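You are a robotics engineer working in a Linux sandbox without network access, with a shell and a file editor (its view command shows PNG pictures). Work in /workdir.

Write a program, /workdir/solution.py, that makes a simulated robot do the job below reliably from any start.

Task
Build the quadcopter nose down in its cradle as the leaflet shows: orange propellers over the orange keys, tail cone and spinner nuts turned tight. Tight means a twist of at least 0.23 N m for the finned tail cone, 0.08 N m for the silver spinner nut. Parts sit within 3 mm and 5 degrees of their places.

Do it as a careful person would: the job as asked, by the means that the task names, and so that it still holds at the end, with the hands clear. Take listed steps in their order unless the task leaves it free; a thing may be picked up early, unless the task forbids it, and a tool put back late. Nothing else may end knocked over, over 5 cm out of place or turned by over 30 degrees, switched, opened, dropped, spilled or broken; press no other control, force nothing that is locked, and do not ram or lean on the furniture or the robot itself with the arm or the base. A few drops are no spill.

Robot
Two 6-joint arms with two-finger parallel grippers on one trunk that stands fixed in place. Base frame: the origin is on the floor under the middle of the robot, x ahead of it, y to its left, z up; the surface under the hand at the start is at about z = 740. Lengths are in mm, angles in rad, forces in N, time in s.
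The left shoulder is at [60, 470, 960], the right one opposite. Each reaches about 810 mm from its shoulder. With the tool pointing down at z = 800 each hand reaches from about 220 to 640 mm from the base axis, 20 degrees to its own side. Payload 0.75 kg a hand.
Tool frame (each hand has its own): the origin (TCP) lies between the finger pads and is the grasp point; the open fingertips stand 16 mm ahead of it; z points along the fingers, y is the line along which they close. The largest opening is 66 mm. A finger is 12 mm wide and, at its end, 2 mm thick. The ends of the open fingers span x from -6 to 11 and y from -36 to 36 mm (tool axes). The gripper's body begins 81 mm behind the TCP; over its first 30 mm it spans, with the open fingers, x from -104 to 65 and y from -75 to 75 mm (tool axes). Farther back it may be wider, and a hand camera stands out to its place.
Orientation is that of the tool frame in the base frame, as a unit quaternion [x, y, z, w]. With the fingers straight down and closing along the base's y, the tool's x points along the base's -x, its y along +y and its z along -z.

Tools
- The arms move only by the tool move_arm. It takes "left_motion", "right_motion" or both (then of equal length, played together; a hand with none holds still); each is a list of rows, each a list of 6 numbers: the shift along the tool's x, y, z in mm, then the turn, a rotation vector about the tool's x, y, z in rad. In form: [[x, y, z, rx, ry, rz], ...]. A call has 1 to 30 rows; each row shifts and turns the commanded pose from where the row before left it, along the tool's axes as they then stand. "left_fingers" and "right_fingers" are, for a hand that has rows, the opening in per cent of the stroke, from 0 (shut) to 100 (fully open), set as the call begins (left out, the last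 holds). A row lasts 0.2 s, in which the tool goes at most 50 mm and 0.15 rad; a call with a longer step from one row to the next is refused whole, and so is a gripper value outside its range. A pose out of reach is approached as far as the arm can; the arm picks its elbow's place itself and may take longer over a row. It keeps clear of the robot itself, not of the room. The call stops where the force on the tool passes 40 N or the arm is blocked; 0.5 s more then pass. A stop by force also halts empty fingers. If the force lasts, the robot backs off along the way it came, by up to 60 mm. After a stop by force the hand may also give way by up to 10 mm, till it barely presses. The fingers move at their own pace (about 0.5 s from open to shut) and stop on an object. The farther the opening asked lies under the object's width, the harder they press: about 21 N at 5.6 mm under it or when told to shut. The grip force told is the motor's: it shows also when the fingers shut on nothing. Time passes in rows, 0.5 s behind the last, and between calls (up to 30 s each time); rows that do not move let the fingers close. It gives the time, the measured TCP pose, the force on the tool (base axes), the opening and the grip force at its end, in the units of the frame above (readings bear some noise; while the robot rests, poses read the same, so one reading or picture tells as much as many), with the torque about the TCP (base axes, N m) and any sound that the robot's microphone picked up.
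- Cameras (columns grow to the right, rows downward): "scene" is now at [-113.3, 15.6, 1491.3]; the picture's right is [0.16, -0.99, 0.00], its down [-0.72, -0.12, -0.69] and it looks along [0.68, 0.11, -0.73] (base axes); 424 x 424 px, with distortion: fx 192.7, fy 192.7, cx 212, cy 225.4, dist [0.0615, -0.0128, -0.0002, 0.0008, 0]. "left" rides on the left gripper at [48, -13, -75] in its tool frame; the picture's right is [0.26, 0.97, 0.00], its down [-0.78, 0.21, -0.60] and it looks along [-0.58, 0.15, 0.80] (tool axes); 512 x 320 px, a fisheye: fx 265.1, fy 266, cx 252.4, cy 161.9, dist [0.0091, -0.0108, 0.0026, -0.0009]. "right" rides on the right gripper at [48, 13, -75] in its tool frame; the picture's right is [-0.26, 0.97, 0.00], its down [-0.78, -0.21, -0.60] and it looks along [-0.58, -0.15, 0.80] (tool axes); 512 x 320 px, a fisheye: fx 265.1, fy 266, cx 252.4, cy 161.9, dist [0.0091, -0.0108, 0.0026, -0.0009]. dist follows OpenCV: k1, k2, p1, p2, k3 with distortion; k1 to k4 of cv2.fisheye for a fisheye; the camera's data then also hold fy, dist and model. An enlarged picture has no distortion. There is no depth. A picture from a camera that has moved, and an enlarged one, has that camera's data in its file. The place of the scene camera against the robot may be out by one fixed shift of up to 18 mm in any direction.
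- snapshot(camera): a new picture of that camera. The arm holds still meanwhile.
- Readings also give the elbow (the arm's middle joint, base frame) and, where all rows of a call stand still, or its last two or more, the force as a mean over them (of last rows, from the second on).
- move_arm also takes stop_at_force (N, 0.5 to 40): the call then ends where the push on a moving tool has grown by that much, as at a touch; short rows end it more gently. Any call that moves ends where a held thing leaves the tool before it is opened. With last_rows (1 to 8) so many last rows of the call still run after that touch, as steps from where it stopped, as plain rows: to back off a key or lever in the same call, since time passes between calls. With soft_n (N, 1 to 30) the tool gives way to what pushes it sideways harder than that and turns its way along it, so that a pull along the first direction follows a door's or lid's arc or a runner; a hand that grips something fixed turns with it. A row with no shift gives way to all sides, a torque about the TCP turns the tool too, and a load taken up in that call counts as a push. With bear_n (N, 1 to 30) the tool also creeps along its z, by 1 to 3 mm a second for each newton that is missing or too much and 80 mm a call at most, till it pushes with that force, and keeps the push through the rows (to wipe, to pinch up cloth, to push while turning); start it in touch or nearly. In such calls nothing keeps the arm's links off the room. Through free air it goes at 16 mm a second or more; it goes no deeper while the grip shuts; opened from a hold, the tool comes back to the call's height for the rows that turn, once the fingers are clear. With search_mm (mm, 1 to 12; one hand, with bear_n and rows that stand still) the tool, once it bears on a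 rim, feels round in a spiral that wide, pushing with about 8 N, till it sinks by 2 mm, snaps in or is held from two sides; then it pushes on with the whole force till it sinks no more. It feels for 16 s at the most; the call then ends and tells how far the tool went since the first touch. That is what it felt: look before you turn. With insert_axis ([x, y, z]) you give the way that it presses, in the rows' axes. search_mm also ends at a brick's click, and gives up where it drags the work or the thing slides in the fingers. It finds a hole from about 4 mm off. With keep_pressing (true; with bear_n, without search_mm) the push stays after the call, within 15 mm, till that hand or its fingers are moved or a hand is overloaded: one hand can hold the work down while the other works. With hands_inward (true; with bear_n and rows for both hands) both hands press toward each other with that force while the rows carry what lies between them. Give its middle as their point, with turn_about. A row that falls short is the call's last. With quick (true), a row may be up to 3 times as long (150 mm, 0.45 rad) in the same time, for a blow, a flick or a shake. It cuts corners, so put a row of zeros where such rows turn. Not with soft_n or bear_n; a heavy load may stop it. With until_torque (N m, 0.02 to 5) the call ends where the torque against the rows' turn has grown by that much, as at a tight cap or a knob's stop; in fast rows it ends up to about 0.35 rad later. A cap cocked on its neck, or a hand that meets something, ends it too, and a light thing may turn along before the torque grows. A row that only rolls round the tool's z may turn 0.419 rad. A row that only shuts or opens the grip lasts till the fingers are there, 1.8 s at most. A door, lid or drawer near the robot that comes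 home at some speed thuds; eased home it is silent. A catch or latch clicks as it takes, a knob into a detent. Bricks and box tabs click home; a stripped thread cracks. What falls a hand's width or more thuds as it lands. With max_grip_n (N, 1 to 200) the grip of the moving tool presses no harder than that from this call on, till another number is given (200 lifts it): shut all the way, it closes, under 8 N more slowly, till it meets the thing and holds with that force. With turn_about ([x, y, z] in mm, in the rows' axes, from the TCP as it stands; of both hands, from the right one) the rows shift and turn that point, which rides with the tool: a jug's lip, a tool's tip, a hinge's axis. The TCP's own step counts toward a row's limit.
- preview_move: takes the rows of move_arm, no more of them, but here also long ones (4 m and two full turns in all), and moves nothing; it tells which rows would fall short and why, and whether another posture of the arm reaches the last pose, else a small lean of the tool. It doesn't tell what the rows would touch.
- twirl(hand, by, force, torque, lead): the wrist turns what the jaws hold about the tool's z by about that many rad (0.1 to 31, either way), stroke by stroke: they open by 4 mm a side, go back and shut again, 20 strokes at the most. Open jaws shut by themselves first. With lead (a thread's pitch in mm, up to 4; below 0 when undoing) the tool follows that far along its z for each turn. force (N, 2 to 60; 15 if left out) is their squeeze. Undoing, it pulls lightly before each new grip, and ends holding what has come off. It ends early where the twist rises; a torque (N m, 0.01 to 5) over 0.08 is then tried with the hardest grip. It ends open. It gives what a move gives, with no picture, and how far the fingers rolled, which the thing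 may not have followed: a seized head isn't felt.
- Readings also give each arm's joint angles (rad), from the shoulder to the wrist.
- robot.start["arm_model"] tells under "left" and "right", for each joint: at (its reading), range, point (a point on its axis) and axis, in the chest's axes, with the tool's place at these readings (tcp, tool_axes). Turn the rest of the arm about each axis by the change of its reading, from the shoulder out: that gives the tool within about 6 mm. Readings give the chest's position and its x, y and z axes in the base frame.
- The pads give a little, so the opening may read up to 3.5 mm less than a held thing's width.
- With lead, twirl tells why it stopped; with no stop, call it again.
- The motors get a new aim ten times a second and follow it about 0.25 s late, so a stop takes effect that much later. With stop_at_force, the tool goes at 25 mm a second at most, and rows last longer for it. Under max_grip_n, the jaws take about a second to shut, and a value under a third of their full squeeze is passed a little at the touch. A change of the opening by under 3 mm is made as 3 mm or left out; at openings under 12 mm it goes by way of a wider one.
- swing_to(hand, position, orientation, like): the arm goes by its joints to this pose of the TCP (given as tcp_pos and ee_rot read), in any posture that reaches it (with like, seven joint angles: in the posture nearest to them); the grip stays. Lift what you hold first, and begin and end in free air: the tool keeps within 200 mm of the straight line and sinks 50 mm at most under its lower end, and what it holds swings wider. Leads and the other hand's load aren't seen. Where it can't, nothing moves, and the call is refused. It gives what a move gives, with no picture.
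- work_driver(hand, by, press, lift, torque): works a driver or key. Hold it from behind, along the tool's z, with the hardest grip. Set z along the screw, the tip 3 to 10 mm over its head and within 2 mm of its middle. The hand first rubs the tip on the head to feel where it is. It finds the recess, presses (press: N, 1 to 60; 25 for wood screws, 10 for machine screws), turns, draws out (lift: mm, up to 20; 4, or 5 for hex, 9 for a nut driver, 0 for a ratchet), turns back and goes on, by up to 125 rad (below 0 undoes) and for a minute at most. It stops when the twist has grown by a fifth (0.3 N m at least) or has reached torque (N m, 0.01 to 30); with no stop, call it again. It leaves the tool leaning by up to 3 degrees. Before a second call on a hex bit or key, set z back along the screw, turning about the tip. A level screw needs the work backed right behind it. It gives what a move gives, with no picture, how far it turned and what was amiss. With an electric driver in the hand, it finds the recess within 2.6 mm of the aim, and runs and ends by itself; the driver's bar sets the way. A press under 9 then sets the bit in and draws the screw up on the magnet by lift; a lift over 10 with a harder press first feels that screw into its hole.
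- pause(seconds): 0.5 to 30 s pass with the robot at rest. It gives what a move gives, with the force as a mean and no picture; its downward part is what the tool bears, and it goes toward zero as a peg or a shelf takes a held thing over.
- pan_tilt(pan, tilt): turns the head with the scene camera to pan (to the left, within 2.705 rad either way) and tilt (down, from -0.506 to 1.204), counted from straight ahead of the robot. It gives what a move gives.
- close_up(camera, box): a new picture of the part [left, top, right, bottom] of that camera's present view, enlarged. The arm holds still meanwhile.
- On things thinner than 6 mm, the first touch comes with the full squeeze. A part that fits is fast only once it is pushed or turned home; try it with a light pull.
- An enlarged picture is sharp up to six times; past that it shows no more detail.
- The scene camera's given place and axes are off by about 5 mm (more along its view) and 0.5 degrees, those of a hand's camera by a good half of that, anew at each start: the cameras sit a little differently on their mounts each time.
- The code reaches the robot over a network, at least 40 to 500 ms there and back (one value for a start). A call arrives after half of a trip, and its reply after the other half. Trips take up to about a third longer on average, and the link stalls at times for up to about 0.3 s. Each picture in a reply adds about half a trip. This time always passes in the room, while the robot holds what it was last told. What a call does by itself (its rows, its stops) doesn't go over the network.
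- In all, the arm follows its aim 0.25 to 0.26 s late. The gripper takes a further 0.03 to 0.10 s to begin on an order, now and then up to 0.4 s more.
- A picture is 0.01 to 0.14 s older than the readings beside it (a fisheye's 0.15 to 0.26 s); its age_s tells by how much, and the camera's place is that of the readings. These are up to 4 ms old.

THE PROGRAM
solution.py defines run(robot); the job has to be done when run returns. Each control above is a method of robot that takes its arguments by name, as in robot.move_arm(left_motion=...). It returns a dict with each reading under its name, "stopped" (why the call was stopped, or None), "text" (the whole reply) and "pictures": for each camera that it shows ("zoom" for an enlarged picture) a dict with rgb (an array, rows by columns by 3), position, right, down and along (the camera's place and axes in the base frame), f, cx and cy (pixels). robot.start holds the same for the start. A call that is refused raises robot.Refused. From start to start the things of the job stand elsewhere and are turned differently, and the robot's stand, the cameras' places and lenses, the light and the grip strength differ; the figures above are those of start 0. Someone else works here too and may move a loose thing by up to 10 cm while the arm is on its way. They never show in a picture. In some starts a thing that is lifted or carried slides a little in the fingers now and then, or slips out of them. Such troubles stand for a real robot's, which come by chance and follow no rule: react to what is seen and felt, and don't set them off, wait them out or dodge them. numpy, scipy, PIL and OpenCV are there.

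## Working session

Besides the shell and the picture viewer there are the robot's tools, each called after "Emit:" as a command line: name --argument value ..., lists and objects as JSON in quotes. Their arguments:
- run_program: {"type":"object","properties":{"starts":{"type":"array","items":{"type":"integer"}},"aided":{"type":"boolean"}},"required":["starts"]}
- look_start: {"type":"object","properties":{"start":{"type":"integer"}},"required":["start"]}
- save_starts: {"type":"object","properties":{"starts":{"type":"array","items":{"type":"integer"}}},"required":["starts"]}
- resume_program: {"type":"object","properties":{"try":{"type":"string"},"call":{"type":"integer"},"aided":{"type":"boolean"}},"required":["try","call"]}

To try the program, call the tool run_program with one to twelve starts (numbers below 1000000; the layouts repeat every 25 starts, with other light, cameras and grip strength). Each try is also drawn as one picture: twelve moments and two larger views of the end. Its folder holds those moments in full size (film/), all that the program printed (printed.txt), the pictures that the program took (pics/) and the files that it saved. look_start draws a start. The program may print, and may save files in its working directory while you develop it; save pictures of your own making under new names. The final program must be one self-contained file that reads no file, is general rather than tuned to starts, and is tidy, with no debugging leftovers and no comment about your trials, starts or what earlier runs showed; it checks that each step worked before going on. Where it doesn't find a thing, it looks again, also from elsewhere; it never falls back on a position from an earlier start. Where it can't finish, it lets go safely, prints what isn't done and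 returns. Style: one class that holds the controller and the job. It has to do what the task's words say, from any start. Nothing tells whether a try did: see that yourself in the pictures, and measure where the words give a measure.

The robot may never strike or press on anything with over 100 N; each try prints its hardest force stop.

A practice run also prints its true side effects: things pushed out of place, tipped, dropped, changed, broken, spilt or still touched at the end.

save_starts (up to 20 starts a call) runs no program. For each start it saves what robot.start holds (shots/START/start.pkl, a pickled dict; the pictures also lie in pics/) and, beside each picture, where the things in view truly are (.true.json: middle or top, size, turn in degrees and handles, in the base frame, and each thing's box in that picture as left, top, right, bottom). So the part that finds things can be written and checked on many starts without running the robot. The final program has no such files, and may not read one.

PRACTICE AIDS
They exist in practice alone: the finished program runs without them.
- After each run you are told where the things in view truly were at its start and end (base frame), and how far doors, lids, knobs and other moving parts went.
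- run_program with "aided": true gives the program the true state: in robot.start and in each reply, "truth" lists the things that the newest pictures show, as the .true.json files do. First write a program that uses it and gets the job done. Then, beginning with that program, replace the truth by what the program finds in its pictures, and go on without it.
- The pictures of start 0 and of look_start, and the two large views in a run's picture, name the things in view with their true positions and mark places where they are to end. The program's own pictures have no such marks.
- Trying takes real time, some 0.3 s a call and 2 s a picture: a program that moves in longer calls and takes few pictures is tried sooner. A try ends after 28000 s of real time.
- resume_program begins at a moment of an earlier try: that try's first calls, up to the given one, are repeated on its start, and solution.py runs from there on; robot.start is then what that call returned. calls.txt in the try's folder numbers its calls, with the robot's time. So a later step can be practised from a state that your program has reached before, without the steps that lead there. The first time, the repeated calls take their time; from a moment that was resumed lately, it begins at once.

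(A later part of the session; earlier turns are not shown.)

```bash
cd /workdir; cat src/d_vision* src/e_estimate* src/f_see*
```

```text
# ---------------------------------------------------------------- fitting shapes to the edges in a picture

BINS = 8


def told_pose(data):
    """The camera's pose as the picture's data give it."""
    U, _, V = np.linalg.svd(np.c_[data["right"], data["down"], data["along"]])
    return pose(U @ V, data["position"])


def lens_pixels(lens, points):
    """Where points in the camera's axes show in its plain picture."""
    r = np.maximum(np.hypot(points[:, 0], points[:, 1]), 1e-6)
    angle = np.arctan2(r, points[:, 2])
    if len(lens["dist"]) == 5:
        angle = np.tan(np.minimum(angle, 1.0))
    bent = angle * (1 + lens["dist"][0] * angle ** 2 + lens["dist"][1] * angle ** 4)
    return (lens["cx"], lens["cy"]) + lens["f"] * points[:, :2] * (bent / r)[:, None]


def make_picture(data):
    """An enlarged (hence pinhole) picture, in tones that make the grain about even."""
    tone = np.sqrt(data["rgb"].astype(np.float32) + 4)
    grey = tone.mean(2)
    tone = np.dstack([grey, 0.6 * (tone[..., 0] - tone[..., 2]), 0.9 * (tone[..., 1] - grey)])
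    smooth = cv2.GaussianBlur(tone, (0, 0), 1.0)
    grain = np.median(np.linalg.norm(smooth[::3, 2::3][:, :100] - smooth[::3, :-2:3][:, :100], axis=2)) / 2
    return SimpleNamespace(rgb=data["rgb"], tone=tone, smooth=smooth, grain=max(grain, 0.012), f=data["f"],
                           centre=np.array([data["cx"], data["cy"]]) - 0.5, size=np.array(grey.shape[::-1]),
                           told=told_pose(data), maps={})


def project(picture, points):
    """Pixels of points given in the camera's axes."""
    return picture.centre + picture.f * points[..., :2] / np.maximum(points[..., 2:], 1e-3)


def edge_maps(picture, level):
    """For each of BINS directions, how near each pixel is to an edge of that direction; it reaches 2 ** level px."""
    if "ridges" not in picture.maps:
        gx = cv2.Sobel(picture.smooth, cv2.CV_32F, 1, 0, scale=1 / 8)
        gy = cv2.Sobel(picture.smooth, cv2.CV_32F, 0, 1, scale=1 / 8)
        xx, yy, xy = (cv2.blur(cv2.transform(a * b, np.ones((1, 3))), (3, 3)) for a, b in ((gx, gx), (gy, gy), (gx, gy)))
        power = np.hypot(xx - yy, 2 * xy)
        angle = np.arctan2(2 * xy, xx - yy) / 2
        rows, cols = np.indices(power.shape, dtype=np.float32)
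        peak = np.ones(power.shape, bool)
        for sign in (1, -1):
            peak &= power >= cv2.remap(power, cols + sign * np.cos(angle), rows + sign * np.sin(angle), cv2.INTER_LINEAR)
        strength = peak * power / (power + (3.5 * picture.grain) ** 2)
        turns = angle * (BINS / np.pi)
        picture.maps["ridges"] = [(strength * np.clip(1.6 - 1.3 * np.abs(wrap(turns - k, BINS)), 0, 1)).astype(np.float32)
                                  for k in range(BINS)]
    if level not in picture.maps:
        cell = 2 ** max(level - 1, 0)
        maps = []
        for ridge in picture.maps["ridges"]:
            pooled = cv2.dilate(ridge, np.ones((cell, cell), np.uint8), anchor=(0, 0))[::cell, ::cell]
            maps.append(cv2.GaussianBlur(cv2.dilate(pooled, np.ones((3, 3), np.uint8)), (0, 0), 1.0 if level else 0.7))
        maps = np.array(maps)
        maps -= cv2.blur(maps.mean(0), (9, 9)) * 0.7
        picture.maps[level] = (np.pad(maps, ((0, 0), (1, 1), (1, 1))), cell)
    return picture.maps[level]


def edge_score(picture, level, pixels, bins):
    """The mean match of edge samples at these pixels (..., samples, 2) with the picture's edges."""
    maps, cell = edge_maps(picture, level)
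    u = np.clip((pixels[..., 0] + 0.5) / cell + 1, 0, maps.shape[2] - 1).astype(np.int32)
    v = np.clip((pixels[..., 1] + 0.5) / cell + 1, 0, maps.shape[1] - 1).astype(np.int32)
    return maps[bins, v, u].mean(-1)


def visible_edges(picture, shape, T, others=(), count=400, border=3):
    """Up to `count` samples of the edges that show when the shape stands at T in the camera's axes.

    `others` are the (shape, pose, margin) of what may stand in front of it."""
    R, eye = T[:3, :3], inv(T)[:3, 3]
    rays = eye - shape.points
    f1, f2 = (rays * shape.n1).sum(1), (rays * shape.n2).sum(1)
    rim = f1 * f2 < 0
    i = np.flatnonzero(rim | shape.sharp & (np.minimum(f1, f2) > 0.12 * np.linalg.norm(eye - shape.middle)))
    points = apply(T, shape.points[i])
    pixels = project(picture, points)
    inside = (points[:, 2] > 15) & (pixels > border).all(1) & (pixels < picture.size - 1 - border).all(1)
    i, points, pixels = i[inside], points[inside], pixels[inside]
    along = project(picture, points + shape.tangents[i] @ R.T * 0.1) - pixels
    run = np.cumsum(np.linalg.norm(along, axis=1) * 10 * shape.lengths[i])
    if len(i):
        pick = np.unique(np.floor(run / max(3.0, run[-1] / (1.6 * count))), return_index=True)[1]
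        i, points, pixels, along = i[pick], points[pick], pixels[pick], along[pick]
    seen = ~hidden(shape.points[i] + 0.5 * unit(rays[i]), eye, shape, -0.03)
    for other, U, margin in others:
        V = inv(U)
        seen[seen] = ~hidden(apply(V, points[seen] - (2 * margin + 0.5) * unit(points[seen])), V[:3, 3], other, margin)
    j = np.flatnonzero(seen)
    if len(j) > count:
        j = j[np.linspace(0, len(j) - 1, count).astype(int)]
    i, points, pixels = i[j], points[j], pixels[j]
    normals = unit(along[j])[:, ::-1] * (1, -1)
    outward = project(picture, points + np.where((f1[i] < 0)[:, None], shape.n1[i], shape.n2[i]) @ R.T * 0.1) - pixels
    normals *= np.where(rim[i] & ((outward * normals).sum(1) < 0), -1, 1)[:, None]
    bins = np.round(np.arctan2(normals[:, 1], normals[:, 0]) * BINS / np.pi).astype(int) % BINS
    return SimpleNamespace(index=i, points=shape.points[i], pixels=pixels, normals=normals, bins=bins, rim=rim[i])


def pixel_slopes(picture, T, points):
    """How the pixels of the shape's points follow a small step of its pose T: (points, 2, 6)."""
    c = apply(T, points)
    A = (T[:2, :3] - (c[:, :2] / c[:, 2:])[:, :, None] * T[2, :3]) * (picture.f / c[:, 2])[:, None, None]
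    return np.concatenate([A, np.cross(points[:, None], A)], axis=2)


def edge_peaks(picture, edges, reach):
    """The edges that the picture has across each sample, within `reach` px: their offsets and strengths."""
    s = np.arange(-reach - 2, reach + 2.1, 0.5, dtype=np.float32)
    across = edges.pixels[:, None] + s[:, None] * edges.normals[:, None]
    along = edges.normals[:, None, ::-1] * (1, -1)
    profile = sum(cv2.remap(picture.tone, (across + k * along).astype(np.float32), None, cv2.INTER_LINEAR,
                            borderMode=cv2.BORDER_REPLICATE) for k in (-2.4, -1.2, 0, 1.2, 2.4)) / 5
    kernel = np.array([[-1, -3, -4, -3, 0, 3, 4, 3, 1]], np.float32) / 24
    slope = np.linalg.norm(cv2.filter2D(profile, -1, kernel, borderType=cv2.BORDER_REPLICATE), axis=2)
    a, b, c = slope[:, 3:-5], slope[:, 4:-4], slope[:, 5:-3]
    offsets = s[4:-4] + 0.25 * (a - c) / np.minimum(a + c - 2 * b, -1e-9)
    power = np.maximum(b - picture.grain, 0) ** 2
    rival = cv2.dilate(b, np.ones((1, 13), np.uint8))
    return offsets, ((b > a) & (b >= c)) * power / (power + (2.5 * picture.grain) ** 2) * (b / (rival + 1e-9)) ** 0.5


def match_peaks(offsets, strengths, expected, width):
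    """For each sample, the offset of the edge that best fits the expected one, and how well (0 to 1)."""
    fit = strengths * np.exp(-0.5 * np.minimum(((offsets - expected[:, None]) / width) ** 2, 50))
    best = fit.argmax(1)
    rows = np.arange(len(best))
    return np.where(fit[rows, best] > 1e-6, offsets[rows, best], expected), fit[rows, best]


def search_pose(picture, shape, T, cov, others, rng, draws=1500):
    """The best pose by drawing many from the prior and then ever nearer to the best of them."""
    edges = visible_edges(picture, shape, T, others, count=130, border=-20)
    if len(edges.index) < 12:
        return T
    root = np.linalg.cholesky(cov + 1e-12 * np.eye(6))
    slopes = pixel_slopes(picture, T, edges.points) @ root
    across = np.einsum("ni,nij->nj", edges.normals, slopes)
    power, axes = np.linalg.eigh(across.T @ across / len(across))
    power = np.sqrt(power.clip(1e-9))
    if power[-1] < 1.0:
        return T
    flat = (slopes @ axes).reshape(-1, 6).T.astype(np.float32)
    level = int(np.clip(np.round(np.log2(power[-1] / 2)), 0, 4))
    u = rng.normal(size=(2 * draws, 6)) * np.where(power > 0.7 * 2 ** level, 1.3, 0.5)
    u[0] = 0
    for level in [*range(level, 0, -1), 1, 0, 0]:
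        pixels = edges.pixels.astype(np.float32) + (u.astype(np.float32) @ flat).reshape(len(u), -1, 2)
        score = edge_score(picture, level, pixels, edges.bins) - 0.004 * (u ** 2).sum(1)
        best = u[np.argsort(-score)[:draws // 40]]
        u = np.repeat(best, 40, axis=0)
        u += rng.normal(size=u.shape) * np.minimum(0.45 * 2 ** level / power, 0.5) * rng.uniform(0.2, 1.2, (len(u), 1))
        u[::40] = best
    return T @ step(root @ axes @ best[0])


def fit_pose(picture, shape, prior, cov, others=(), start=None):
    """Fits the shape's pose in the camera's axes to the picture, from a prior pose and its covariance.

    Gives the pose, the picture's own information about it (matrix and vector), and the share of the edges that
    were found; or None where too little of the shape shows."""
    T = prior if start is None else start
    stiffness = np.linalg.inv(cov + 1e-12 * np.eye(6))
    for widths in ((3.0, 2.5, 2.0, 1.5), (1.5, 1.2, 1.0), (1.0, 0.9, 0.9)):
        edges = visible_edges(picture, shape, T, others)
        if len(edges.index) < 12:
            return None
        J = np.einsum("ni,nij->nj", edges.normals, pixel_slopes(picture, T, edges.points))
        offsets, strengths = edge_peaks(picture, edges, int(2.5 * widths[0]) + 1)
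        pull = stiffness @ gap(T, prior)
        v = np.zeros(6)
        for width in widths:
            found, fit = match_peaks(offsets, strengths, J @ v, width)
            weight = fit / width ** 2 * 0.5
            H, g = J.T @ (J * weight[:, None]), J.T @ (weight * found)
            v = np.linalg.solve(H + stiffness, g + pull)
        T = T @ step(v)
    fit = match_peaks(offsets, strengths, J @ v, 1.2)[1]
    return SimpleNamespace(pose=T, information=H, pull=g - H @ v, quality=fit.mean(), count=len(fit), edges=edges,
                           fits=fit)


def best_fit(picture, shape, prior, cov, others, rng):
    """Searches and fits the pose, more often where the match is poor."""
    best = None
    for attempt in range(3):
        T = search_pose(picture, shape, prior, cov, others, rng)
        fit = fit_pose(picture, shape, prior, cov, others, search_pose(picture, shape, T, cov / 9, others, rng, 600))
        if fit and best and stride(gap(fit.pose, best.pose)) < 1.5:
            return best
        if fit and (best is None or fit.quality > best.quality):
            best = fit
        if best and best.quality > 0.75:
            break
    return best


def fit_noise(picture, shape, T):
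    """The covariance of a fit's errors that no number of edge samples takes away; it is widest along the ray."""
    ray = shape.middle - inv(T)[:3, 3]
    distance = np.linalg.norm(ray)
    blur = 0.1 + 0.15 * distance / picture.f
    cov = spread(blur, np.degrees(blur / shape.radius))
    cov[:3, :3] += np.outer(ray, ray) * (blur / shape.radius) ** 2
    A = adjoint(pose(p=shape.middle))
    return A @ cov @ A.T
# ---------------------------------------------------------------- the controller and the job

SAG = np.array([0, 2.6, 3.6, 9.0, 9.0, 9.0]) * 1e-3         # how far a joint stays off its aim, per N m of weight
FRICTION = np.array([4.8, 10.5, 7.5, 3.6, 2.6, 5.0]) * 1e-3     # and by its friction
PLAY = spread(0.25, 0.05)
Setback = RuntimeError      # raised where a step did not work out


class Builder:
    """Builds the quadcopter.

    One Kalman filter holds the errors of the joints' readings and of the cameras' mounts, and the poses of all things.
    Each of these is a node with a pose in its parent's axes, and each picture ties two nodes together."""

    def __init__(self, robot):
        self.robot, self.rng = robot, np.random.default_rng(0)
        self.P, self.nodes, self.things, self.arms = np.zeros((0, 0)), [], [], []
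        pictures = robot.start["pictures"]
        self.scene = self.add_node(told_pose(pictures["scene"]), spread(11, 0.5), name="scene", lens=pictures["scene"])
        for hand in HANDS:
            arm = self.add_node(np.eye(4), PLAY, hand=hand, held=None, command=None, read=None, errors=np.zeros(10),
                                leads=np.array([-FRICTION, FRICTION]),
                                error_block=self.add_block(np.diag(np.radians([1.2, 0.7, 0.7, 3.5, 3.5, 3.5,
                                                                               0.03, 0.05, 0.15, 0.15]) ** 2)))
            self.arms.append(arm)
        self.take_readings(robot.start)
        for arm in self.arms:
            arm.mount = inv(arm.read) @ told_pose(pictures[arm.hand])
            arm.camera = self.add_node(arm.mount, spread(2.5, 0.25), arm, name=arm.hand, lens=pictures[arm.hand])

    # ---- the estimate

    def add_block(self, cov):
        block = slice(len(self.P), len(self.P) + len(cov))
        self.P = np.pad(self.P, (0, len(cov)))
        self.P[block, block] = cov
        return block

    def add_node(self, T, cov, parent=None, **more):
        self.nodes.append(SimpleNamespace(number=len(self.nodes), pose=T, parent=parent, block=self.add_block(cov), **more))
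        return self.nodes[-1]

    def add_thing(self, kind, T, cov):
        self.things.append(self.add_node(T, cov, kind=kind, shape=shape_of(*KINDS[kind].model), fitted=False))
        return self.things[-1]

    def say(self, *words):   # DEV
        pass   # DEV

    def other(self, arm):
        return self.arms[arm is self.arms[0]]

    @staticmethod
    def error_slopes(arm, q):
        """Each joint's reading is off by a constant, and the four in the middle also by the load on them."""
        slopes = np.zeros(np.shape(q) + (10,))
        slopes[..., :6] = np.eye(6)
        slopes[..., range(1, 5), range(6, 10)] = weight_torques(arm.hand, q)[..., 1:5]
        return slopes

    def joints(self, arm):
        """The true joint angles."""
        q = inverse(arm.hand, arm.read)
        return q + self.error_slopes(arm, q) @ arm.errors

    def where(self, node):
        if hasattr(node, "hand"):
            return forward(node.hand, self.joints(node)) @ node.pose
        return node.pose if node.parent is None else self.where(node.parent) @ node.pose

    def slopes(self, node):
        """How the node's pose, in its own axes, follows the filter's state."""
        J = np.zeros((6, len(self.P)))
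        if hasattr(node, "hand"):
            q, T = self.joints(node), self.where(node)
            J[:, node.error_block] = (adjoint(pose(T[:3, :3].T)) @ jacobian(node.hand, q, T[:3, 3])
                                      @ self.error_slopes(node, q))
        elif node.parent is not None:
            J = adjoint(inv(node.pose)) @ self.slopes(node.parent)
        J[:, node.block] += np.eye(6)
        return J

    def relation(self, base, node):
        """The node's pose in the axes of another, and its slopes."""
        T = inv(self.where(base)) @ self.where(node)
        return T, self.slopes(node) - adjoint(inv(T)) @ self.slopes(base)

    def doubt(self, base, node, point=(0, 0, 0)):
        """The covariance, in the base frame's axes, of where a point of the node lies against the other node."""
        J = self.where(node)[:3, :3] @ np.c_[np.eye(3), -skew(point)] @ self.relation(base, node)[1]
        return J @ self.P @ J.T

    def absorb(self, base, node, T, information, pull=np.zeros(6)):
        """Takes in a measurement: the node stands near T in the axes of `base`."""
        total = np.zeros(len(self.P))
        for _ in range(3):
            expected, J = self.relation(base, node)
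            A = self.P @ J.T
            gain = A @ np.linalg.inv(np.eye(6) + information @ J @ A)
            change = gain @ (pull + information @ (gap(expected, T) + J @ total)) - total
            total += change
            for each in self.nodes:
                each.pose = each.pose @ step(change[each.block])
            for arm in self.arms:
                arm.errors = arm.errors + change[arm.error_block]
        self.P -= gain @ information @ A.T
        self.P = (self.P + self.P.T) / 2

    def loosen(self, node, cov):
        self.P[node.block, node.block] += cov

    def reset(self, node, parent, T, cov):
        """Forgets where the node was."""
        node.parent, node.pose = parent, T
        self.P[node.block] = self.P[:, node.block] = 0
        self.loosen(node, cov)

    def attach(self, node, parent):
        """From now on the node rides with `parent`, or with nothing."""
        node.pose, J = (self.where(node), self.slopes(node)) if parent is None else self.relation(parent, node)
        node.parent = parent
        self.P[node.block] = J @ self.P
        self.P[:, node.block] = self.P @ J.T

    def take_readings(self, reply):
        for arm in self.arms:
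            before = arm.read
            arm.read = pose(Rotation.from_quat(reply[arm.hand + "_ee_rot"]).as_matrix(), reply[arm.hand + "_tcp_pos"])
            arm.opening = float(reply[arm.hand + "_grip_width"])
            if before is not None:
                kept = np.exp(-max(stride(gap(before, arm.read)) - 0.5, 0) / 120)
                arm.pose = step(kept * gap(np.eye(4), arm.pose))
                self.P[arm.block] *= kept
                self.P[:, arm.block] *= kept
                self.loosen(arm, (1 - kept ** 2) * PLAY)

    # ---- seeing

    def bodies(self, arm, q=None, opening=None):
        """The (shape, pose) of the arm's fingers, palm, forearm and upper arm."""
        T, points, axes = chain(arm.hand, self.joints(arm) if q is None else q)
        return [(fingers_shape(round(max(arm.opening if opening is None else opening, 0))), T),
                (shape_of(palm_model, SIDE[arm.hand]), T),
                (shape_of(link_model, 290, 38), aim(points[2], points[3] - points[2], axes[1])),
                (shape_of(link_model, 330, 50), aim(points[1], points[2] - points[1], axes[1]))]

    def screens(self, camera, but=()):
        """The (shape, pose in the base frame, margin) of all that may hide something from the camera."""
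        screens = [(thing.shape, self.where(thing), 0.3) for thing in self.things if thing not in but]
        screens.append((shape_of(stand_model), np.eye(4), 3.0))
        for arm in (arm for arm in self.arms if arm not in but):
            fingers, *rest = self.bodies(arm)
            screens += [(*fingers, 1.2)] + [(*body, 3.0) for body in rest if camera is not arm.camera]
        return screens

    def enlarge(self, camera, points, border=6):
        """An enlarged picture that holds the points, or None where they are out of view."""
        lens = camera.lens
        size = np.array(lens["rgb"].shape[1::-1])
        pixels = lens_pixels(lens, apply(inv(self.where(camera)), points))
        low, high = np.maximum(pixels.min(0) - border, 0), np.minimum(pixels.max(0) + border, size)
        if (high - low).min() < 2 * border:
            return None
        side = int(np.clip((high - low).max(), size[0] / 6, size[1]))
        corner = np.clip((low + high - side) / 2, 0, size - side).astype(int)
        reply = self.robot.close_up(camera=camera.name, box=[*corner.tolist(), *(corner + side).tolist()])
        picture = make_picture(reply["pictures"]["zoom"])
        if camera.parent is not None:
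            camera.parent.read = picture.told @ inv(camera.parent.mount)
        return picture

    def in_view(self, camera, thing, points):
        """Those of the thing's points, in the base frame, that the camera can see but for the thing itself."""
        C, lens = self.where(camera), camera.lens
        points = apply(self.where(thing), points)
        pixels = lens_pixels(lens, apply(inv(C), points))
        points = points[((pixels > 0) & (pixels < lens["rgb"].shape[1::-1])).all(1)]
        for shape, T, _ in self.screens(camera, [thing]):
            points = points[~hidden(apply(inv(T), points), apply(inv(T), C[:3, 3]), shape, -0.3)]
        return points

    def look(self, camera, *things, slack=None):
        """Fits each of the things to a new picture of it; the first may have moved by `slack`.

        Tells whether the first was found, or gives None if it could not be in view."""
        found = []
        for thing in things:
            points, fit = self.in_view(camera, thing, landmarks(thing.shape)), None
            if len(points) >= 12:
                reach = 2.5 * np.sqrt(np.linalg.eigvalsh(self.doubt(camera, thing, thing.shape.middle))[-1]) + 2
                reach += 0 if slack is None else min(np.sqrt(np.trace(slack[:3, :3])), 12)
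                picture = self.enlarge(camera, (points[:, None] + reach * np.r_[np.eye(3), -np.eye(3)]).reshape(-1, 3))
                fit = picture and self.measure(picture, camera, thing, slack)
            found.append(fit)
            slack = None
        return found[0]

    def measure(self, picture, camera, thing, slack=None):
        """Fits one thing to the picture and takes the result in. It also tries whether the thing has moved."""
        expected, J = self.relation(camera, thing)
        cov, noise = J @ self.P @ J.T, fit_noise(picture, thing.shape, expected)
        to_camera = inv(self.where(camera))
        screens = [(shape, to_camera @ T, margin) for shape, T, margin in self.screens(camera, [thing])]
        fit = best_fit(picture, thing.shape, expected, cov + noise, screens, self.rng)
        if fit is None or fit.count < 25:
            return None
        if fit.quality < 0.8 and slack is not None:
            moved = best_fit(picture, thing.shape, expected, cov + noise + slack, screens, self.rng)
            if moved and moved.quality > fit.quality + 0.06 and moved.count > 0.6 * fit.count:
                fit = moved
        self.seen(picture, camera, thing, expected, fit)
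        if fit.quality < 0.45:
            return False
        off = gap(expected, fit.pose)
        fit.surprise = off @ np.linalg.solve(cov + noise, off)
        if fit.surprise > 25:
            self.loosen(thing, 4 * np.outer(off, off) + (0 if slack is None else slack))
        soften = np.linalg.inv(np.eye(6) + fit.information @ noise)
        self.absorb(camera, thing, fit.pose, soften @ fit.information, soften @ fit.pull)
        return fit

    def seen(self, *details):   # DEV
        pass   # DEV

    def viewpoints(self, arm, spot, things, distance, count=2000):
        """Clear postures from which the camera looks at the spot: their costs, eyes, and the shares of the things
        round the spot that are in view."""
        rays = unit(self.rng.normal(size=(count, 3)) * (1, 1, 0.8))
        rays[:, 2] = -np.abs(rays[:, 2])
        ranges = distance * np.exp(self.rng.uniform(-0.2, 0.9, count))
        right = unit(np.cross(unit(spot - shoulder(arm.hand)) + 0.6 * self.rng.normal(size=(count, 3)) + Z, rays))
        eyes = spot - rays * ranges[:, None]
        cameras = pose(np.stack([right, np.cross(rays, right), rays], 2) @ rx(self.rng.uniform(-0.38, -0.15, count)), eyes)
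        q = inverse(arm.hand, cameras @ inv(arm.mount))
        cost = self.strain(arm, q) + 2 * np.abs(np.log(ranges / distance)) + 0.35 * np.abs(q - self.joints(arm)).max(1)
        i = np.argsort(cost + self.rng.uniform(0, 1, count))[:min(np.isfinite(cost).sum(), 160)]
        margin = self.margin(arm) + 5
        i = i[self.clearance(arm, q[i], self.obstacles(arm), margin, STROKE) >= margin]
        shares = []
        for thing in things:
            points = apply(self.where(thing), landmarks(thing.shape))
            points = points[np.argsort(np.linalg.norm(points - spot, axis=1))[:60:3]]
            local = apply(inv(cameras[i]), points).reshape(-1, 3)
            pixels = lens_pixels(arm.camera.lens, local)
            seen = ((pixels > 0) & (pixels < arm.camera.lens["rgb"].shape[1::-1])).all(1)
            seen &= ~hidden(apply(arm.mount, local), arm.mount[:3, 3], fingers_shape(round(STROKE)), 2.0)
            sources, sinks = np.tile(points, (len(i), 1)), np.repeat(eyes[i], len(points), 0)
            for shape, T, _ in self.screens(arm.camera, [thing, arm]):
                seen &= ~hidden(apply(inv(T), sources), apply(inv(T), sinks), shape, -0.3)
            shares.append(seen.reshape(len(i), len(points)).mean(1))
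        return q[i], cost[i], eyes[i], np.min(shares, axis=0)

    def watch(self, arms, spot, things, distance, unlike=()):
        """Brings a camera to see the things at the spot, along a ray unlike the given ones. Gives its arm, or None."""
        choices = []
        for arm in arms:
            q, cost, eyes, shares = self.viewpoints(arm, spot, things, distance)
            rays = unit(spot - eyes)
            cost += 1.5 * np.abs(rays[:, 2] + 0.55) - 2.5 * np.log(shares + 0.01)
            for ray in unlike:
                cost += 3 * (rays @ ray) ** 4
            choices += [(cost[i], arm, q[i]) for i in np.argsort(cost)[:3] if shares[i] > 0.2]
        for _, arm, q in sorted(choices, key=lambda choice: choice[0]):
            if self.travel(arm, q, STROKE):
                return arm
        return None

    def inspect(self, thing, arms, base=None, within=1.0, point=None, slack=None, views=4):
        """Looks at the thing from ever new sides, till a point of it is known that well, on its own or against
        `base`, and a view has borne out those before. Tells whether it was found."""
        point = thing.shape.middle if point is None else point
        things, rays, found = [thing] + [base] * (base in self.things), [], 0
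        for _ in range(views):
            spot = apply(self.where(thing), point)
            arm = self.watch(arms, spot, things, 105 + min(thing.shape.radius, 70), rays)
            if arm is None:
                break
            rays.append(unit(spot - self.where(arm.camera)[:3, 3]))
            fit = self.look(arm.camera, *things, slack=slack)
            found += bool(fit)
            if (fit and fit.surprise < 14 and fit.quality > 0.6
                    and np.linalg.eigvalsh(self.doubt(base or arm, thing, point))[-1] < within ** 2):
                break
        return found > 0
```

```bash
cd /workdir; cat src/g_move* src/h_plan* src/i_handle* src/j_build* src/k_screw*
```

```text
    # ---- moving

    def call(self, name, **arguments):
        reply = getattr(self.robot, name)(**arguments)
        self.take_readings(reply)
        return reply

    def anchor(self, arm, lost=False):
        """Makes the commanded pose a known one, where the arm stands."""
        q = inverse(arm.hand, arm.read)
        q = q - SAG * weight_torques(arm.hand, q)
        T = forward(arm.hand, q)
        try:
            self.call("swing_to", hand=arm.hand, position=T[:3, 3].tolist(),
                      orientation=Rotation.from_matrix(T[:3, :3]).as_quat().tolist(), like=np.insert(q, 2, 0).tolist())
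        except self.robot.Refused:
            T = T if lost else arm.command
        arm.command = T

    def send(self, arm, aims, opening=None, **options):
        """Takes the commanded pose through these poses, one to a row."""
        rows = []
        for T in aims:
            for left in range(int(stride(gap(arm.command, T)) / 46) + 1, 0, -1):
                rows.append(gap(arm.command, T) / left)
                arm.command = arm.command @ step(rows[-1])
        if opening is not None:
            options[arm.hand + "_fingers"] = float(np.clip(100 * opening / STROKE, 0, 100))
        for first in range(0, len(rows), 30):
            motion = {arm.hand + "_motion": np.round(rows[first:first + 30], 9).tolist()}
            reply = self.call("move_arm", **motion, **options)
            if reply["stopped"]:
                self.anchor(arm, lost=True)
                raise Setback(f"the {arm.hand} arm was stopped: {reply['stopped']}")
        return reply

    def follow(self, arm, path, opening=None, free=True, **options):
        """Moves through true joint angles, one to a row, and aims beyond them by the joints' sag and friction.

        In free air it learns from the miss how far each joint's aim has to lead, either way."""
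        path = np.array(path)
        ways = np.clip(np.diff(path, axis=0, prepend=[self.joints(arm)]) / 0.0006, -1, 1)
        shares = np.stack([1 - ways, 1 + ways], 1) / 2
        read = path - self.error_slopes(arm, path) @ arm.errors
        aims = read - SAG * weight_torques(arm.hand, read) + (shares * arm.leads).sum(1)
        reply = self.send(arm, forward(arm.hand, aims), opening, **options)
        miss = path[-1] - self.joints(arm)
        if free and np.abs(miss).max() > 0.02:
            self.anchor(arm)
        elif free:
            arm.leads += miss * (0.1 + 0.25 * shares[-1] * np.abs(ways[-1]))
            half = np.clip((arm.leads[1] - arm.leads[0]) / 2, 0.5 * FRICTION, 1.6 * FRICTION)
            arm.leads = arm.leads.mean(0) + [-half, half]
        return reply

    def nudge(self, arm, by, rows=2):
        """Shifts the aim by a vector of the base frame; rows that do not turn keep the tool best on its line."""
        self.send(arm, [pose(p=by * k / rows) @ arm.command for k in range(1, rows + 1)])

    def set_fingers(self, arm, opening, **options):
        return self.call("move_arm", **{arm.hand + "_motion": [[0] * 6],
                                        arm.hand + "_fingers": float(np.clip(100 * opening / STROKE, 0, 100))}, **options)

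    def strain(self, arm, q):
        """A cost for postures near the joints' limits; beyond them it is infinite."""
        read = q - arm.errors[:6]
        spare = np.minimum(read - LOWEST, HIGHEST - read)
        cost = (np.clip(1 - spare / 0.3, 0, 1) ** 2).sum(-1) + 0.15 * np.abs(q[..., 3]) + 0.08 * np.abs(q[..., 5])
        return np.where(spare.min(-1) > 0, cost, np.inf)

    def obstacles(self, arm, but=(), other_arm=True):
        bodies = [(thing.shape, self.where(thing)) for thing in self.things
                  if thing is not arm.held and thing not in but]
        return gather(bodies + [(shape_of(stand_model), np.eye(4))] + (self.bodies(self.other(arm)) if other_arm else []))

    def margin(self, arm):
        """The clearance for free moves, which is wider while the arm's errors are little known."""
        J = self.slopes(arm)[:3]
        return 14 + 2.5 * np.sqrt(np.linalg.eigvalsh(J @ self.P @ J.T)[-1])

    def clearance(self, arm, q, obstacles, enough, opening, load=None, floor=TABLE):
        """How far the gripper, the forearm and the load (shape, pose in the hand) stay from table and obstacles."""
        T, points, axes = chain(arm.hand, q)
        forearm = pose(np.stack([axes[:, 1], np.cross(SIDE[arm.hand] * axes[:, 3], axes[:, 1]),
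                                 SIDE[arm.hand] * axes[:, 3]], 2), points[:, 2])
        bodies = [(fingers_shape(round(max(opening, 0))), T), (shape_of(palm_model, SIDE[arm.hand]), T),
                  (shape_of(link_model, 290, 38), forearm)] + ([(load[0], T @ load[1])] if load else [])
        bracket = apply(inv(forearm) @ T, (-88, 0, -135))
        out = np.where((bracket[:, 2] < 290) & (np.hypot(bracket[:, 0], bracket[:, 1]) < 80), -1.0, enough)
        for shape, poses in bodies:
            out = np.minimum(out, (poses[:, 2, :3] @ shape.corners.T).min(1) + poses[:, 2, 3] - floor)
        for shape, poses in bodies:
            out[out > 0] = np.minimum(out[out > 0], room(shape, poses[out > 0], obstacles, enough))
        return out

    @staticmethod
    def load(arm):
        return arm.held and (arm.held.shape, arm.held.pose)

    def route(self, arm, goal, opening):
        """A clear path of joint angles to the goal, by a road map whose roads are checked as they are needed."""
        obstacles, margin = self.obstacles(arm), self.margin(arm)
        clear = functools.partial(self.clearance, arm, obstacles=obstacles, enough=margin, opening=opening,
                                  load=self.load(arm))
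        ends = np.array([self.joints(arm), goal])
        end_poses, end_room = forward(arm.hand, ends), clear(ends)

        def road(a, b):
            q = np.linspace(a, b, 3 + int(np.abs(b - a) @ (600, 600, 450, 200, 200, 110) / 14))
            away = cdist(forward(arm.hand, q)[:, :3, 3], end_poses[:, :3, 3])
            needed = np.minimum(margin, (np.minimum(end_room, margin) - 1.5 + 0.08 * away).min(1))
            return np.isfinite(self.strain(arm, q[1:-1] * 0.98 + 0.01 * (LOWEST + HIGHEST))).all() and all(
                (clear(q[first::4]) >= needed[first::4]).all() for first in (2, 0, 1, 3))

        if road(*ends):
            return ends
        raised = [shift(0, 0, up) @ T @ shift(0, 0, -back) for T in end_poses
                  for up, back in itertools.product((0, 40, 90, 160, 240), (0, 50, 110))]
        raised += [shift(*aside, up) @ T for T in end_poses for up, far in ((0, 45), (10, 100), (170, 100))
                   for aside in circle(far, 0, 8)[:, :2]]
        between = ends[0] + self.rng.uniform(0, 1, (50, 1)) * (ends[1] - ends[0])
        stops = np.vstack([inverse(arm.hand, np.array(raised)),
                           between + self.rng.normal(size=(50, 6)) * 0.3 - (0, 0.35, 0.15, 0, 0, 0)])
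        stops = stops[np.isfinite(self.strain(arm, stops))]
        stops = np.vstack([ends, stops[clear(stops) >= min(margin, end_room.min() + 5)]])
        lengths, checked = cdist(stops * (3, 3, 2, 1, 1, 0.7), stops * (3, 3, 2, 1, 1, 0.7)) ** 1.1 + 0.25, set()
        for _ in range(120):
            before, way = dijkstra(lengths, indices=1, return_predecessors=True)[1], [0]
            while way[-1] > 1 or len(way) == 1:
                way.append(before[way[-1]])
            if way[-1] < 0:
                return None
            for a, b in zip(way, way[1:]):
                if (a, b) not in checked and not road(stops[a], stops[b]):
                    lengths[a, b] = lengths[b, a] = 0
                    break
                checked.add((a, b))
            else:
                return stops[way]
        return None

    def travel(self, arm, goal, opening=None):
        """Goes to a posture through free air, gently at the ends and corners. Tells whether there was a way."""
        corners = self.route(arm, goal, max(arm.opening, opening or 0))
        if corners is None:
            return False
        path = []
        for a, b in zip(corners, corners[1:]):
            poses = forward(arm.hand, np.linspace(a, b, 9))
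            length = max(sum(stride(gap(A, B)) for A, B in zip(poses, poses[1:])), 230 * np.abs(b - a).max())
            rows = int(length / 38 + 2.5)
            speeds = np.minimum(np.minimum(np.arange(rows) + 0.7, np.arange(rows)[::-1] + 0.5), 2)
            path.extend(a + (b - a) * (np.cumsum(speeds) / speeds.sum())[:, None])
        self.follow(arm, path, opening)
        return True

    def slide(self, arm, T, speed=8.0, **options):
        """Takes the tool straight to a pose, by so many mm a row."""
        start = self.where(arm)
        v = gap(start, T)
        shares = np.linspace(0, 1, 2 + int(stride(v) / speed))[1:]
        path = inverse(arm.hand, np.array([start @ step(v * share) for share in shares]) @ inv(arm.pose))
        if (path - arm.errors[:6] < LOWEST - 0.13).any() or (path - arm.errors[:6] > HIGHEST + 0.08).any():
            raise Setback(f"the {arm.hand} arm does not reach")
        return self.follow(arm, path, **options)

    def settle(self, arm, T, point, within, tries=6):
        """Corrects the tool's pose till a point that rides with it stands, seen from above, where T puts it.

        Shoulder and elbow move in jerks, so small corrections are left to the other joints."""
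        for left in range(tries, -1, -1):
            q, now = self.joints(arm), self.where(arm)
            miss = np.r_[apply(T, point) - apply(now, point), rlog(T[:3, :3] @ now[:3, :3].T)]
            if np.hypot(*miss[:2]) < within and abs(miss[2]) < 1.2 + within and np.linalg.norm(miss[3:]) < 0.022:
                return True
            weights = 1 / np.array([0.1, 0.1, 0.6, 0.008, 0.008, 0.008])
            J, best = jacobian(arm.hand, q, apply(now, point)) * weights[:, None], np.inf
            for moving in ([0, 3, 4, 5], [0, 1, 3, 4, 5], [0, 2, 3, 4, 5], [0, 1, 2, 3, 4, 5]):
                turn = np.linalg.solve(J[:, moving].T @ J[:, moving] + 1e4 * np.eye(len(moving)), J[:, moving].T @ (miss * weights))
                cost = np.sum((J[:, moving] @ turn - miss * weights) ** 2) + 2.5 * len(moving)
                if cost < best:
                    best, change = cost, np.eye(6)[:, moving] @ turn
            if left:
                self.follow(arm, [q + change])
        return False

    def park(self, arm):
        rest = inverse(arm.hand, aim((270, -430 * SIDE[arm.hand], 1120), (0.25, 0, -1), -X))
        if np.abs(self.joints(arm) - rest).max() > 0.15 and not self.travel(arm, rest):
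            raise Setback(f"the {arm.hand} arm finds no way to its rest")

    # ---- planning grasps

    @staticmethod
    def pivoting(kind, grasps, poses):
        """A cost for the torque about the closing line that the part's weight has at these poses of it."""
        lever = np.cross(grasps[..., :3, 1], KINDS[kind].weight - apply(grasps, (PAD_X, 0, 10)))
        return np.abs((lever * poses[..., 2, :3]).sum(-1)) / 25

    def hold_costs(self, arm, thing, T, grasps, widths, rise, obstacles, enough=7):
        """What it costs to close or open these grasps on the part at T, to back off and to lift it by `rise`."""
        tools = T @ grasps
        stations = inverse(arm.hand, np.array([tools, tools @ shift(0, 0, -20), tools @ shift(0, 0, -45),
                                               shift(0, 0, rise) @ tools]))
        strains = self.strain(arm, stations)
        cost = 0.6 * strains[0] + 0.4 * strains.max(0) + self.pivoting(thing.kind, grasps, T) + 0.6 * (1 + tools[:, 2, 2])
        cost[np.abs(stations - stations[0]).max((0, 2)) > 1.2] = np.inf
        for width, (q, needed) in itertools.product(np.unique(widths), zip(stations, (0.5, 3, 6, 4))):
            i = np.flatnonzero(np.isfinite(cost) & (widths == width))
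            if len(i):
                spare = self.clearance(arm, q[i], obstacles, enough, min(width + SPARE, STROKE))
                cost[i] += np.where(spare > needed, 1.5 * (1 - spare / enough) ** 2, np.inf)
        return cost

    def options(self, arm, thing, T, rise, spins=1):
        """For each grasp of the part, the least cost of holding it at T or at its `spins` turned copies."""
        grasps, obstacles = grasps_of(thing.kind), self.obstacles(arm, [thing], other_arm=False)
        poses, widths = grasps.poses.reshape(-1, 4, 4), np.tile(grasps.widths, len(grasps.poses))
        sector = 2 * np.pi / len(grasps.poses)
        costs = np.array([self.hold_costs(arm, thing, T @ pose(rz(angle)), poses, widths, rise, obstacles)
                          for angle in np.arange(0, sector - 1e-6, 2 * np.pi / spins)])
        return costs.min(0).reshape(grasps.poses.shape[:2])

    def pick_costs(self, arm, thing):
        return self.options(arm, thing, self.where(thing), 50) + grasps_of(thing.kind).costs

    def seat_costs(self, arm, thing, seat):
        part = KINDS[thing.kind]
        T = self.where(seat.base) @ seat.pose @ shift(0, 0, part.drop)
        return self.options(arm, thing, T, part.stroke - part.drop + part.hover, part.spins).min(0)

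    def exchange(self, giver, thing, first, width, costs):
        """The best handover from the grasp `first` to a grasp of the other hand, given those grasps' costs.

        Gives its cost, the two arms' postures, and the new grasp's turn and number."""
        taker, grasps = self.other(giver), grasps_of(thing.kind)
        best = SimpleNamespace(cost=np.inf)
        turns, numbers = np.indices(grasps.poses.shape[:2]).reshape(2, -1)
        cost = costs[numbers] + grasps.costs[numbers] + 1.5 * (1 + grasps.poses[turns, numbers, :3, 2] @ first[:3, 2])
        i = np.argsort(cost + self.rng.uniform(0, 0.7, len(cost)))[:min(np.isfinite(cost).sum(), 250)]
        hand = gather([(shape, first @ shift(0, 0, -back)) for back in (0, 25)
                       for shape in (fingers_shape(round(width)), fingers_shape(round(min(width + SPARE, STROKE))),
                                     shape_of(palm_model, SIDE[giver.hand]))])
        for back, w in itertools.product((0, 25), np.unique(grasps.widths)):
            j = i[grasps.widths[numbers[i]] == w]
            poses = grasps.poses[turns[j], numbers[j]] @ shift(0, 0, -back)
            spare = np.min([room(fingers_shape(round(opening)), poses, hand, 12) for opening in (w, min(w + SPARE, STROKE))]
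                           + [room(shape_of(palm_model, SIDE[taker.hand]), poses, hand, 22) - 10], axis=0)
            cost[j] += np.where(spare > 4.5, (1 - spare / 12) ** 2, np.inf)
        i = i[np.argsort(cost[i])[:min(np.isfinite(cost[i]).sum(), 30)]]
        if not len(i):
            return best
        places = pose(Rotation.random(2500, self.rng).as_matrix(),
                      self.rng.uniform((300, -130, 1000), (480, 130, 1130), (2500, 3))) @ pose(p=-thing.shape.middle)

        def costs_at(arm, grasp):
            q = inverse(arm.hand, np.array([places @ grasp, places @ grasp @ shift(0, 0, -45)]))
            return q[0], np.where(np.abs(q[0] - q[1]).max(-1) < 0.7,
                                  self.strain(arm, q).max(0) + self.pivoting(thing.kind, grasp, places), np.inf)

        q1, cost1 = costs_at(giver, first)
        places, q1, cost1 = (a[np.isfinite(cost1)] for a in (places, q1, cost1))
        q2, cost2 = map(np.array, zip(*(costs_at(taker, grasps.poses[turns[k], numbers[k]]) for k in i)))
        total = cost[i, None] + cost1 + cost2
        for k, p in zip(*np.unravel_index(np.argsort(total, axis=None)[:min(np.isfinite(total).sum(), 15)], total.shape)):
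            around = self.obstacles(giver, [thing], other_arm=False)
            if (self.clearance(giver, q1[p][None], around, 25, STROKE, (thing.shape, inv(first))) >= 25
                    and self.clearance(taker, q2[k, p][None], around, 25, STROKE) >= 25
                    and self.clearance(taker, q2[k, p][None], gather(self.bodies(giver, q1[p])[2:]), 20, STROKE) >= 20
                    and self.clearance(giver, q1[p][None], gather(self.bodies(taker, q2[k, p])[2:]), 20, STROKE) >= 20):
                return SimpleNamespace(cost=total[k, p], posture=q1[p], turn=turns[i[k]], number=numbers[i[k]])
        return best

    # ---- handling

    def reach(self, arm, T, opening=None):
        """Travels to a pose of the tool; the other arm makes way if need be."""
        goal, other = inverse(arm.hand, T), self.other(arm)
        body = gather(self.bodies(other))
        if other.held is None and self.clearance(arm, goal[None], body, 30, STROKE, self.load(arm), floor=0) < 30:
            self.park(other)
        if not self.travel(arm, goal, opening):
            if other.held is None:
                self.park(other)
            if not self.travel(arm, goal, opening):
                raise Setback(f"the {arm.hand} arm finds no way")

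    def grip(self, arm, thing, turn, number):
        """Closes in on the part under the eye of the hand's camera, and shuts the fingers on it."""
        grasps = grasps_of(thing.kind)
        grasp, width = grasps.poses[turn, number], grasps.widths[number]
        point = np.array([PAD_X, 0, FINGERTIP - grasps.depths[number]])
        planned = self.where(thing) @ grasp
        self.reach(arm, planned @ shift(0, 0, -45), min(width + SPARE, STROKE))
        for back in (16, 0):
            if self.look(arm.camera, thing, slack=spread(4, 6)) is False and back:
                raise Setback(f"the {thing.kind} is not where it was")
            if stride(gap(planned, self.where(thing) @ grasp) * (1, 1, 1, 0.2, 0.2, 0.2)) > 8:
                raise Setback(f"the {thing.kind} has moved")
            self.slide(arm, self.where(thing) @ grasp @ shift(0, 0, -back))
        self.settle(arm, self.where(thing) @ grasp, point, 1.0, tries=3)
        self.set_fingers(arm, 0)
        self.say('grip', thing.kind, 'width', width, arm.opening, gap(self.where(thing) @ grasp, self.where(arm)) * (1, 1, 1, 57, 57, 57))  # DEV
        if not -5.5 < arm.opening - width < 4:
            self.set_fingers(arm, min(width + SPARE, STROKE))
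            raise Setback(f"the fingers missed the {thing.kind}")
        return apply(grasp, point)

    def take_along(self, arm, thing, contact):
        """From now on the part rides with the hand, its point `contact` midway between the fingers."""
        self.attach(thing, arm)
        arm.held, arm.contact, arm.grip_width = thing, contact, arm.opening
        A = adjoint(pose(thing.pose[:3, :3].T, contact))
        self.loosen(thing, A @ spread((0.7, 2, 0.7), (2, 3, 2)) @ A.T)
        across = thing.pose[1, :3]
        J = np.r_[across, np.cross(contact, across)] / 0.3
        self.absorb(arm, thing, thing.pose, np.outer(J, J), -J * apply(thing.pose, contact)[1] / 0.3)

    def let_go(self, arm, slack=spread(1, 2)):
        """Opens the fingers; the part stays where it is, give or take `slack`."""
        thing = arm.held
        self.set_fingers(arm, min(arm.grip_width + SPARE, STROKE))
        self.attach(thing, None)
        self.loosen(thing, slack)
        arm.held = None

    def back_off(self, arm, by=45):
        self.slide(arm, self.where(arm) @ shift(0, 0, -by), 12)

    def pick(self, arm, thing, turn, number):
        self.take_along(arm, thing, self.grip(arm, thing, turn, number))
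        self.slide(arm, shift(0, 0, 50) @ self.where(arm), 10)
        self.look(arm.camera, thing, slack=self.slip(arm))

    @staticmethod
    def slip(arm):
        """How the held part may have slid and swivelled in the fingers."""
        A = adjoint(pose(arm.held.pose[:3, :3].T, arm.contact))
        return A @ spread((3, 0.5, 3), (3, 10, 3)) @ A.T

    def hand_over(self, giver, plan):
        taker, thing = self.other(giver), giver.held
        self.reach(giver, forward(giver.hand, plan.posture))
        self.inspect(thing, [taker], taker, 1.0, slack=self.slip(giver))
        contact = self.grip(taker, thing, plan.turn, plan.number)
        self.take_along(taker, thing, contact)
        self.set_fingers(giver, min(giver.grip_width + SPARE, STROKE))
        giver.held = None
        self.back_off(giver)
        for arm in self.arms:
            self.look(arm.camera, thing, slack=self.slip(taker))

    # ---- putting parts in place

    def seat_pose(self, seat, height=0.0):
        return self.where(seat.base) @ seat.pose @ shift(0, 0, height)

    def standing(self, thing, seat):
        """Where the part's leading point is against its place in the seat, and by how much the part leans."""
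        D, lead = inv(self.seat_pose(seat)) @ self.where(thing), KINDS[thing.kind].lead
        return apply(D, lead) - lead, np.arccos(min(D[2, 2], 1))

    def tell(self, tag, thing, seat, arm):  # DEV
        D = inv(self.seat_pose(seat)) @ self.where(thing)  # DEV
        self.say(tag, thing.kind, self.standing(thing, seat)[0], 'rot', 57.3 * rlog(D[:3, :3] @ rz(-np.round(np.arctan2(D[1, 0], D[0, 0]) / (np.pi / 2)) * np.pi / 2)), self.last[arm.hand + '_ft_force'], arm.opening)  # DEV

    def best_spin(self, arm, seat):
        """The cost and the seat, turned the way round that suits the hand best as it holds the part."""
        thing, part = arm.held, KINDS[arm.held.kind]
        spins = pose(rz(np.arange(part.spins) * 2 * np.pi / part.spins))
        cost = self.hold_costs(arm, thing, self.seat_pose(seat, part.drop), spins @ inv(thing.pose),
                               np.full(part.spins, round(arm.grip_width)), part.stroke - part.drop + part.hover,
                               self.obstacles(arm, other_arm=False))
        return cost.min(), SimpleNamespace(base=seat.base, pose=seat.pose @ spins[cost.argmin()])

    def tool_for(self, arm, seat, height):
        return self.seat_pose(seat, height) @ inv(arm.held.pose)

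    def glance(self, thing, base, slack=None):
        """Looks at both from where the cameras are. Tells whether any of them found the first."""
        return any([self.look(camera, thing, base, slack=slack) for camera in (*(arm.camera for arm in self.arms), self.scene)])

    def line_up(self, arm, seat):
        """Brings the held part above its seat, and the other hand's camera to watch."""
        thing, part = arm.held, KINDS[arm.held.kind]
        self.reach(arm, self.tool_for(arm, seat, part.stroke + part.hover))
        for camera in (arm.camera, self.scene):
            self.look(camera, thing, seat.base, slack=self.slip(arm))
        self.inspect(thing, [self.other(arm)], seat.base, 0.3, part.lead, self.slip(arm))

    def land(self, arm, seat, aside):
        """Comes down to just above the seat's mouth, anew till the part stops in line with it, but for `aside`."""
        thing, part = arm.held, KINDS[arm.held.kind]
        for attempt in range(4):
            self.slide(arm, self.tool_for(arm, seat, part.stroke + 12), 5)
            if attempt == 0:
                self.glance(thing, seat.base)
            self.slide(arm, self.seat_pose(seat) @ shift(*aside, part.stroke + 5) @ inv(thing.pose), 2.5)
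            self.tell('   land', thing, seat, arm)  # DEV
            if np.linalg.norm(self.standing(thing, seat)[0][:2] - aside) < 0.6 + 0.1 * attempt:
                break

    def lower(self, arm, seat, goal, pace=3.0, patience=6.5):
        """Lowers the held part to a height above its seat, unless it lags behind the aim by `patience`."""
        height, lag = self.standing(arm.held, seat)[0][2], 0
        while height > goal + 1 and lag < patience:
            by = np.clip(height - goal, 2, pace)
            self.nudge(arm, -by * self.seat_pose(seat)[:3, 2], 1 + int(by / 2.5))
            before, height = height, self.standing(arm.held, seat)[0][2]
            lag = max(0, 0.9 * lag + by - (before - height))
            self.tell(f'   lower {lag:.1f}', arm.held, seat, arm)  # DEV
        return lag < patience

    def shaken(self, thing):
        """A part of the craft, and those that bear it, may have moved within their play."""
        while thing is not None:
            self.loosen(thing, getattr(KINDS[thing.kind], "play", 0))
            thing = thing.parent

    def touched(self, arm, seat):
        """Looks where the part and its seat are now, for both give way at a touch."""
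        self.shaken(seat.base)
        return self.glance(arm.held, seat.base, self.slip(arm))

    def enter(self, arm, seat):
        """Pecks at the seat's mouth till the part is seen to be in it."""
        thing, part = arm.held, KINDS[arm.held.kind]
        for attempt in range(12):
            self.land(arm, seat, self.rng.normal(size=2) * min(0.2 * attempt, 0.7))
            self.lower(arm, seat, part.stroke - 6)
            seen = self.touched(arm, seat)
            self.tell('peck', thing, seat, arm)  # DEV
            offset = self.standing(thing, seat)[0]
            if seen and offset[2] < part.stroke - 2.5 and np.hypot(*offset[:2]) < 2.5:
                return
            self.nudge(arm, 18 * Z, 4)
            self.touched(arm, seat)
        raise Setback(f"the {thing.kind} does not go in")

    # ---- turning

    def best_arc(self, thing, T, but):
        """The hand, the grasp and the range of headings that turn the part at T farthest in one stroke, and a
        heading in that range at which the hand can come and go."""
        part, best = KINDS[thing.kind], SimpleNamespace(worth=0)
        headings, opening = np.radians(np.arange(0, 720, 2.5)), min(part.width + 7, STROKE)
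        for arm in self.arms:
            obstacles = self.obstacles(arm, [thing, *but], other_arm=False)
            for grasp, share in part.twists:
                q, backed = inverse(arm.hand, T @ pose(rz(headings[:144])) @ grasp @ pose(p=[[0 * Z], [-28 * Z]]))
                reached, spare = np.isfinite(self.strain(arm, q)), np.full((2, 144), -1.0)
                if reached.sum() * np.radians(2.5) * share <= best.worth:
                    continue
                spare[0, reached] = self.clearance(arm, q[reached], obstacles, 9, opening)
                reached &= np.isfinite(self.strain(arm, backed)) & (spare[0] > 0)
                spare[1, reached] = self.clearance(arm, backed[reached], obstacles, 14, opening)
                gates = np.tile(np.where(spare[1] > 1, spare[1] - 3 * self.strain(arm, backed).clip(0, 3), -np.inf), 2)
                smooth = np.abs(q - np.roll(q, 1, 0)).max(1) < 0.2
                for needed, safety in ((8, 1), (5, 0.6), (2.5, 0.35), (0.5, 0.12)):
                    clear = np.tile((spare[0] >= needed) & smooth, 2)
                    for first, after in np.flatnonzero(np.diff(clear, prepend=False, append=False)).reshape(-1, 2):
                        worth = (headings[after - 1] - headings[first]) * share * safety
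                        if worth > best.worth and np.isfinite(gates[first:after]).any():
                            best = SimpleNamespace(worth=worth, arm=arm, grasp=grasp, start=headings[after - 1],
                                                   end=headings[first], gate=headings[first + gates[first:after].argmax()])
        return best
```

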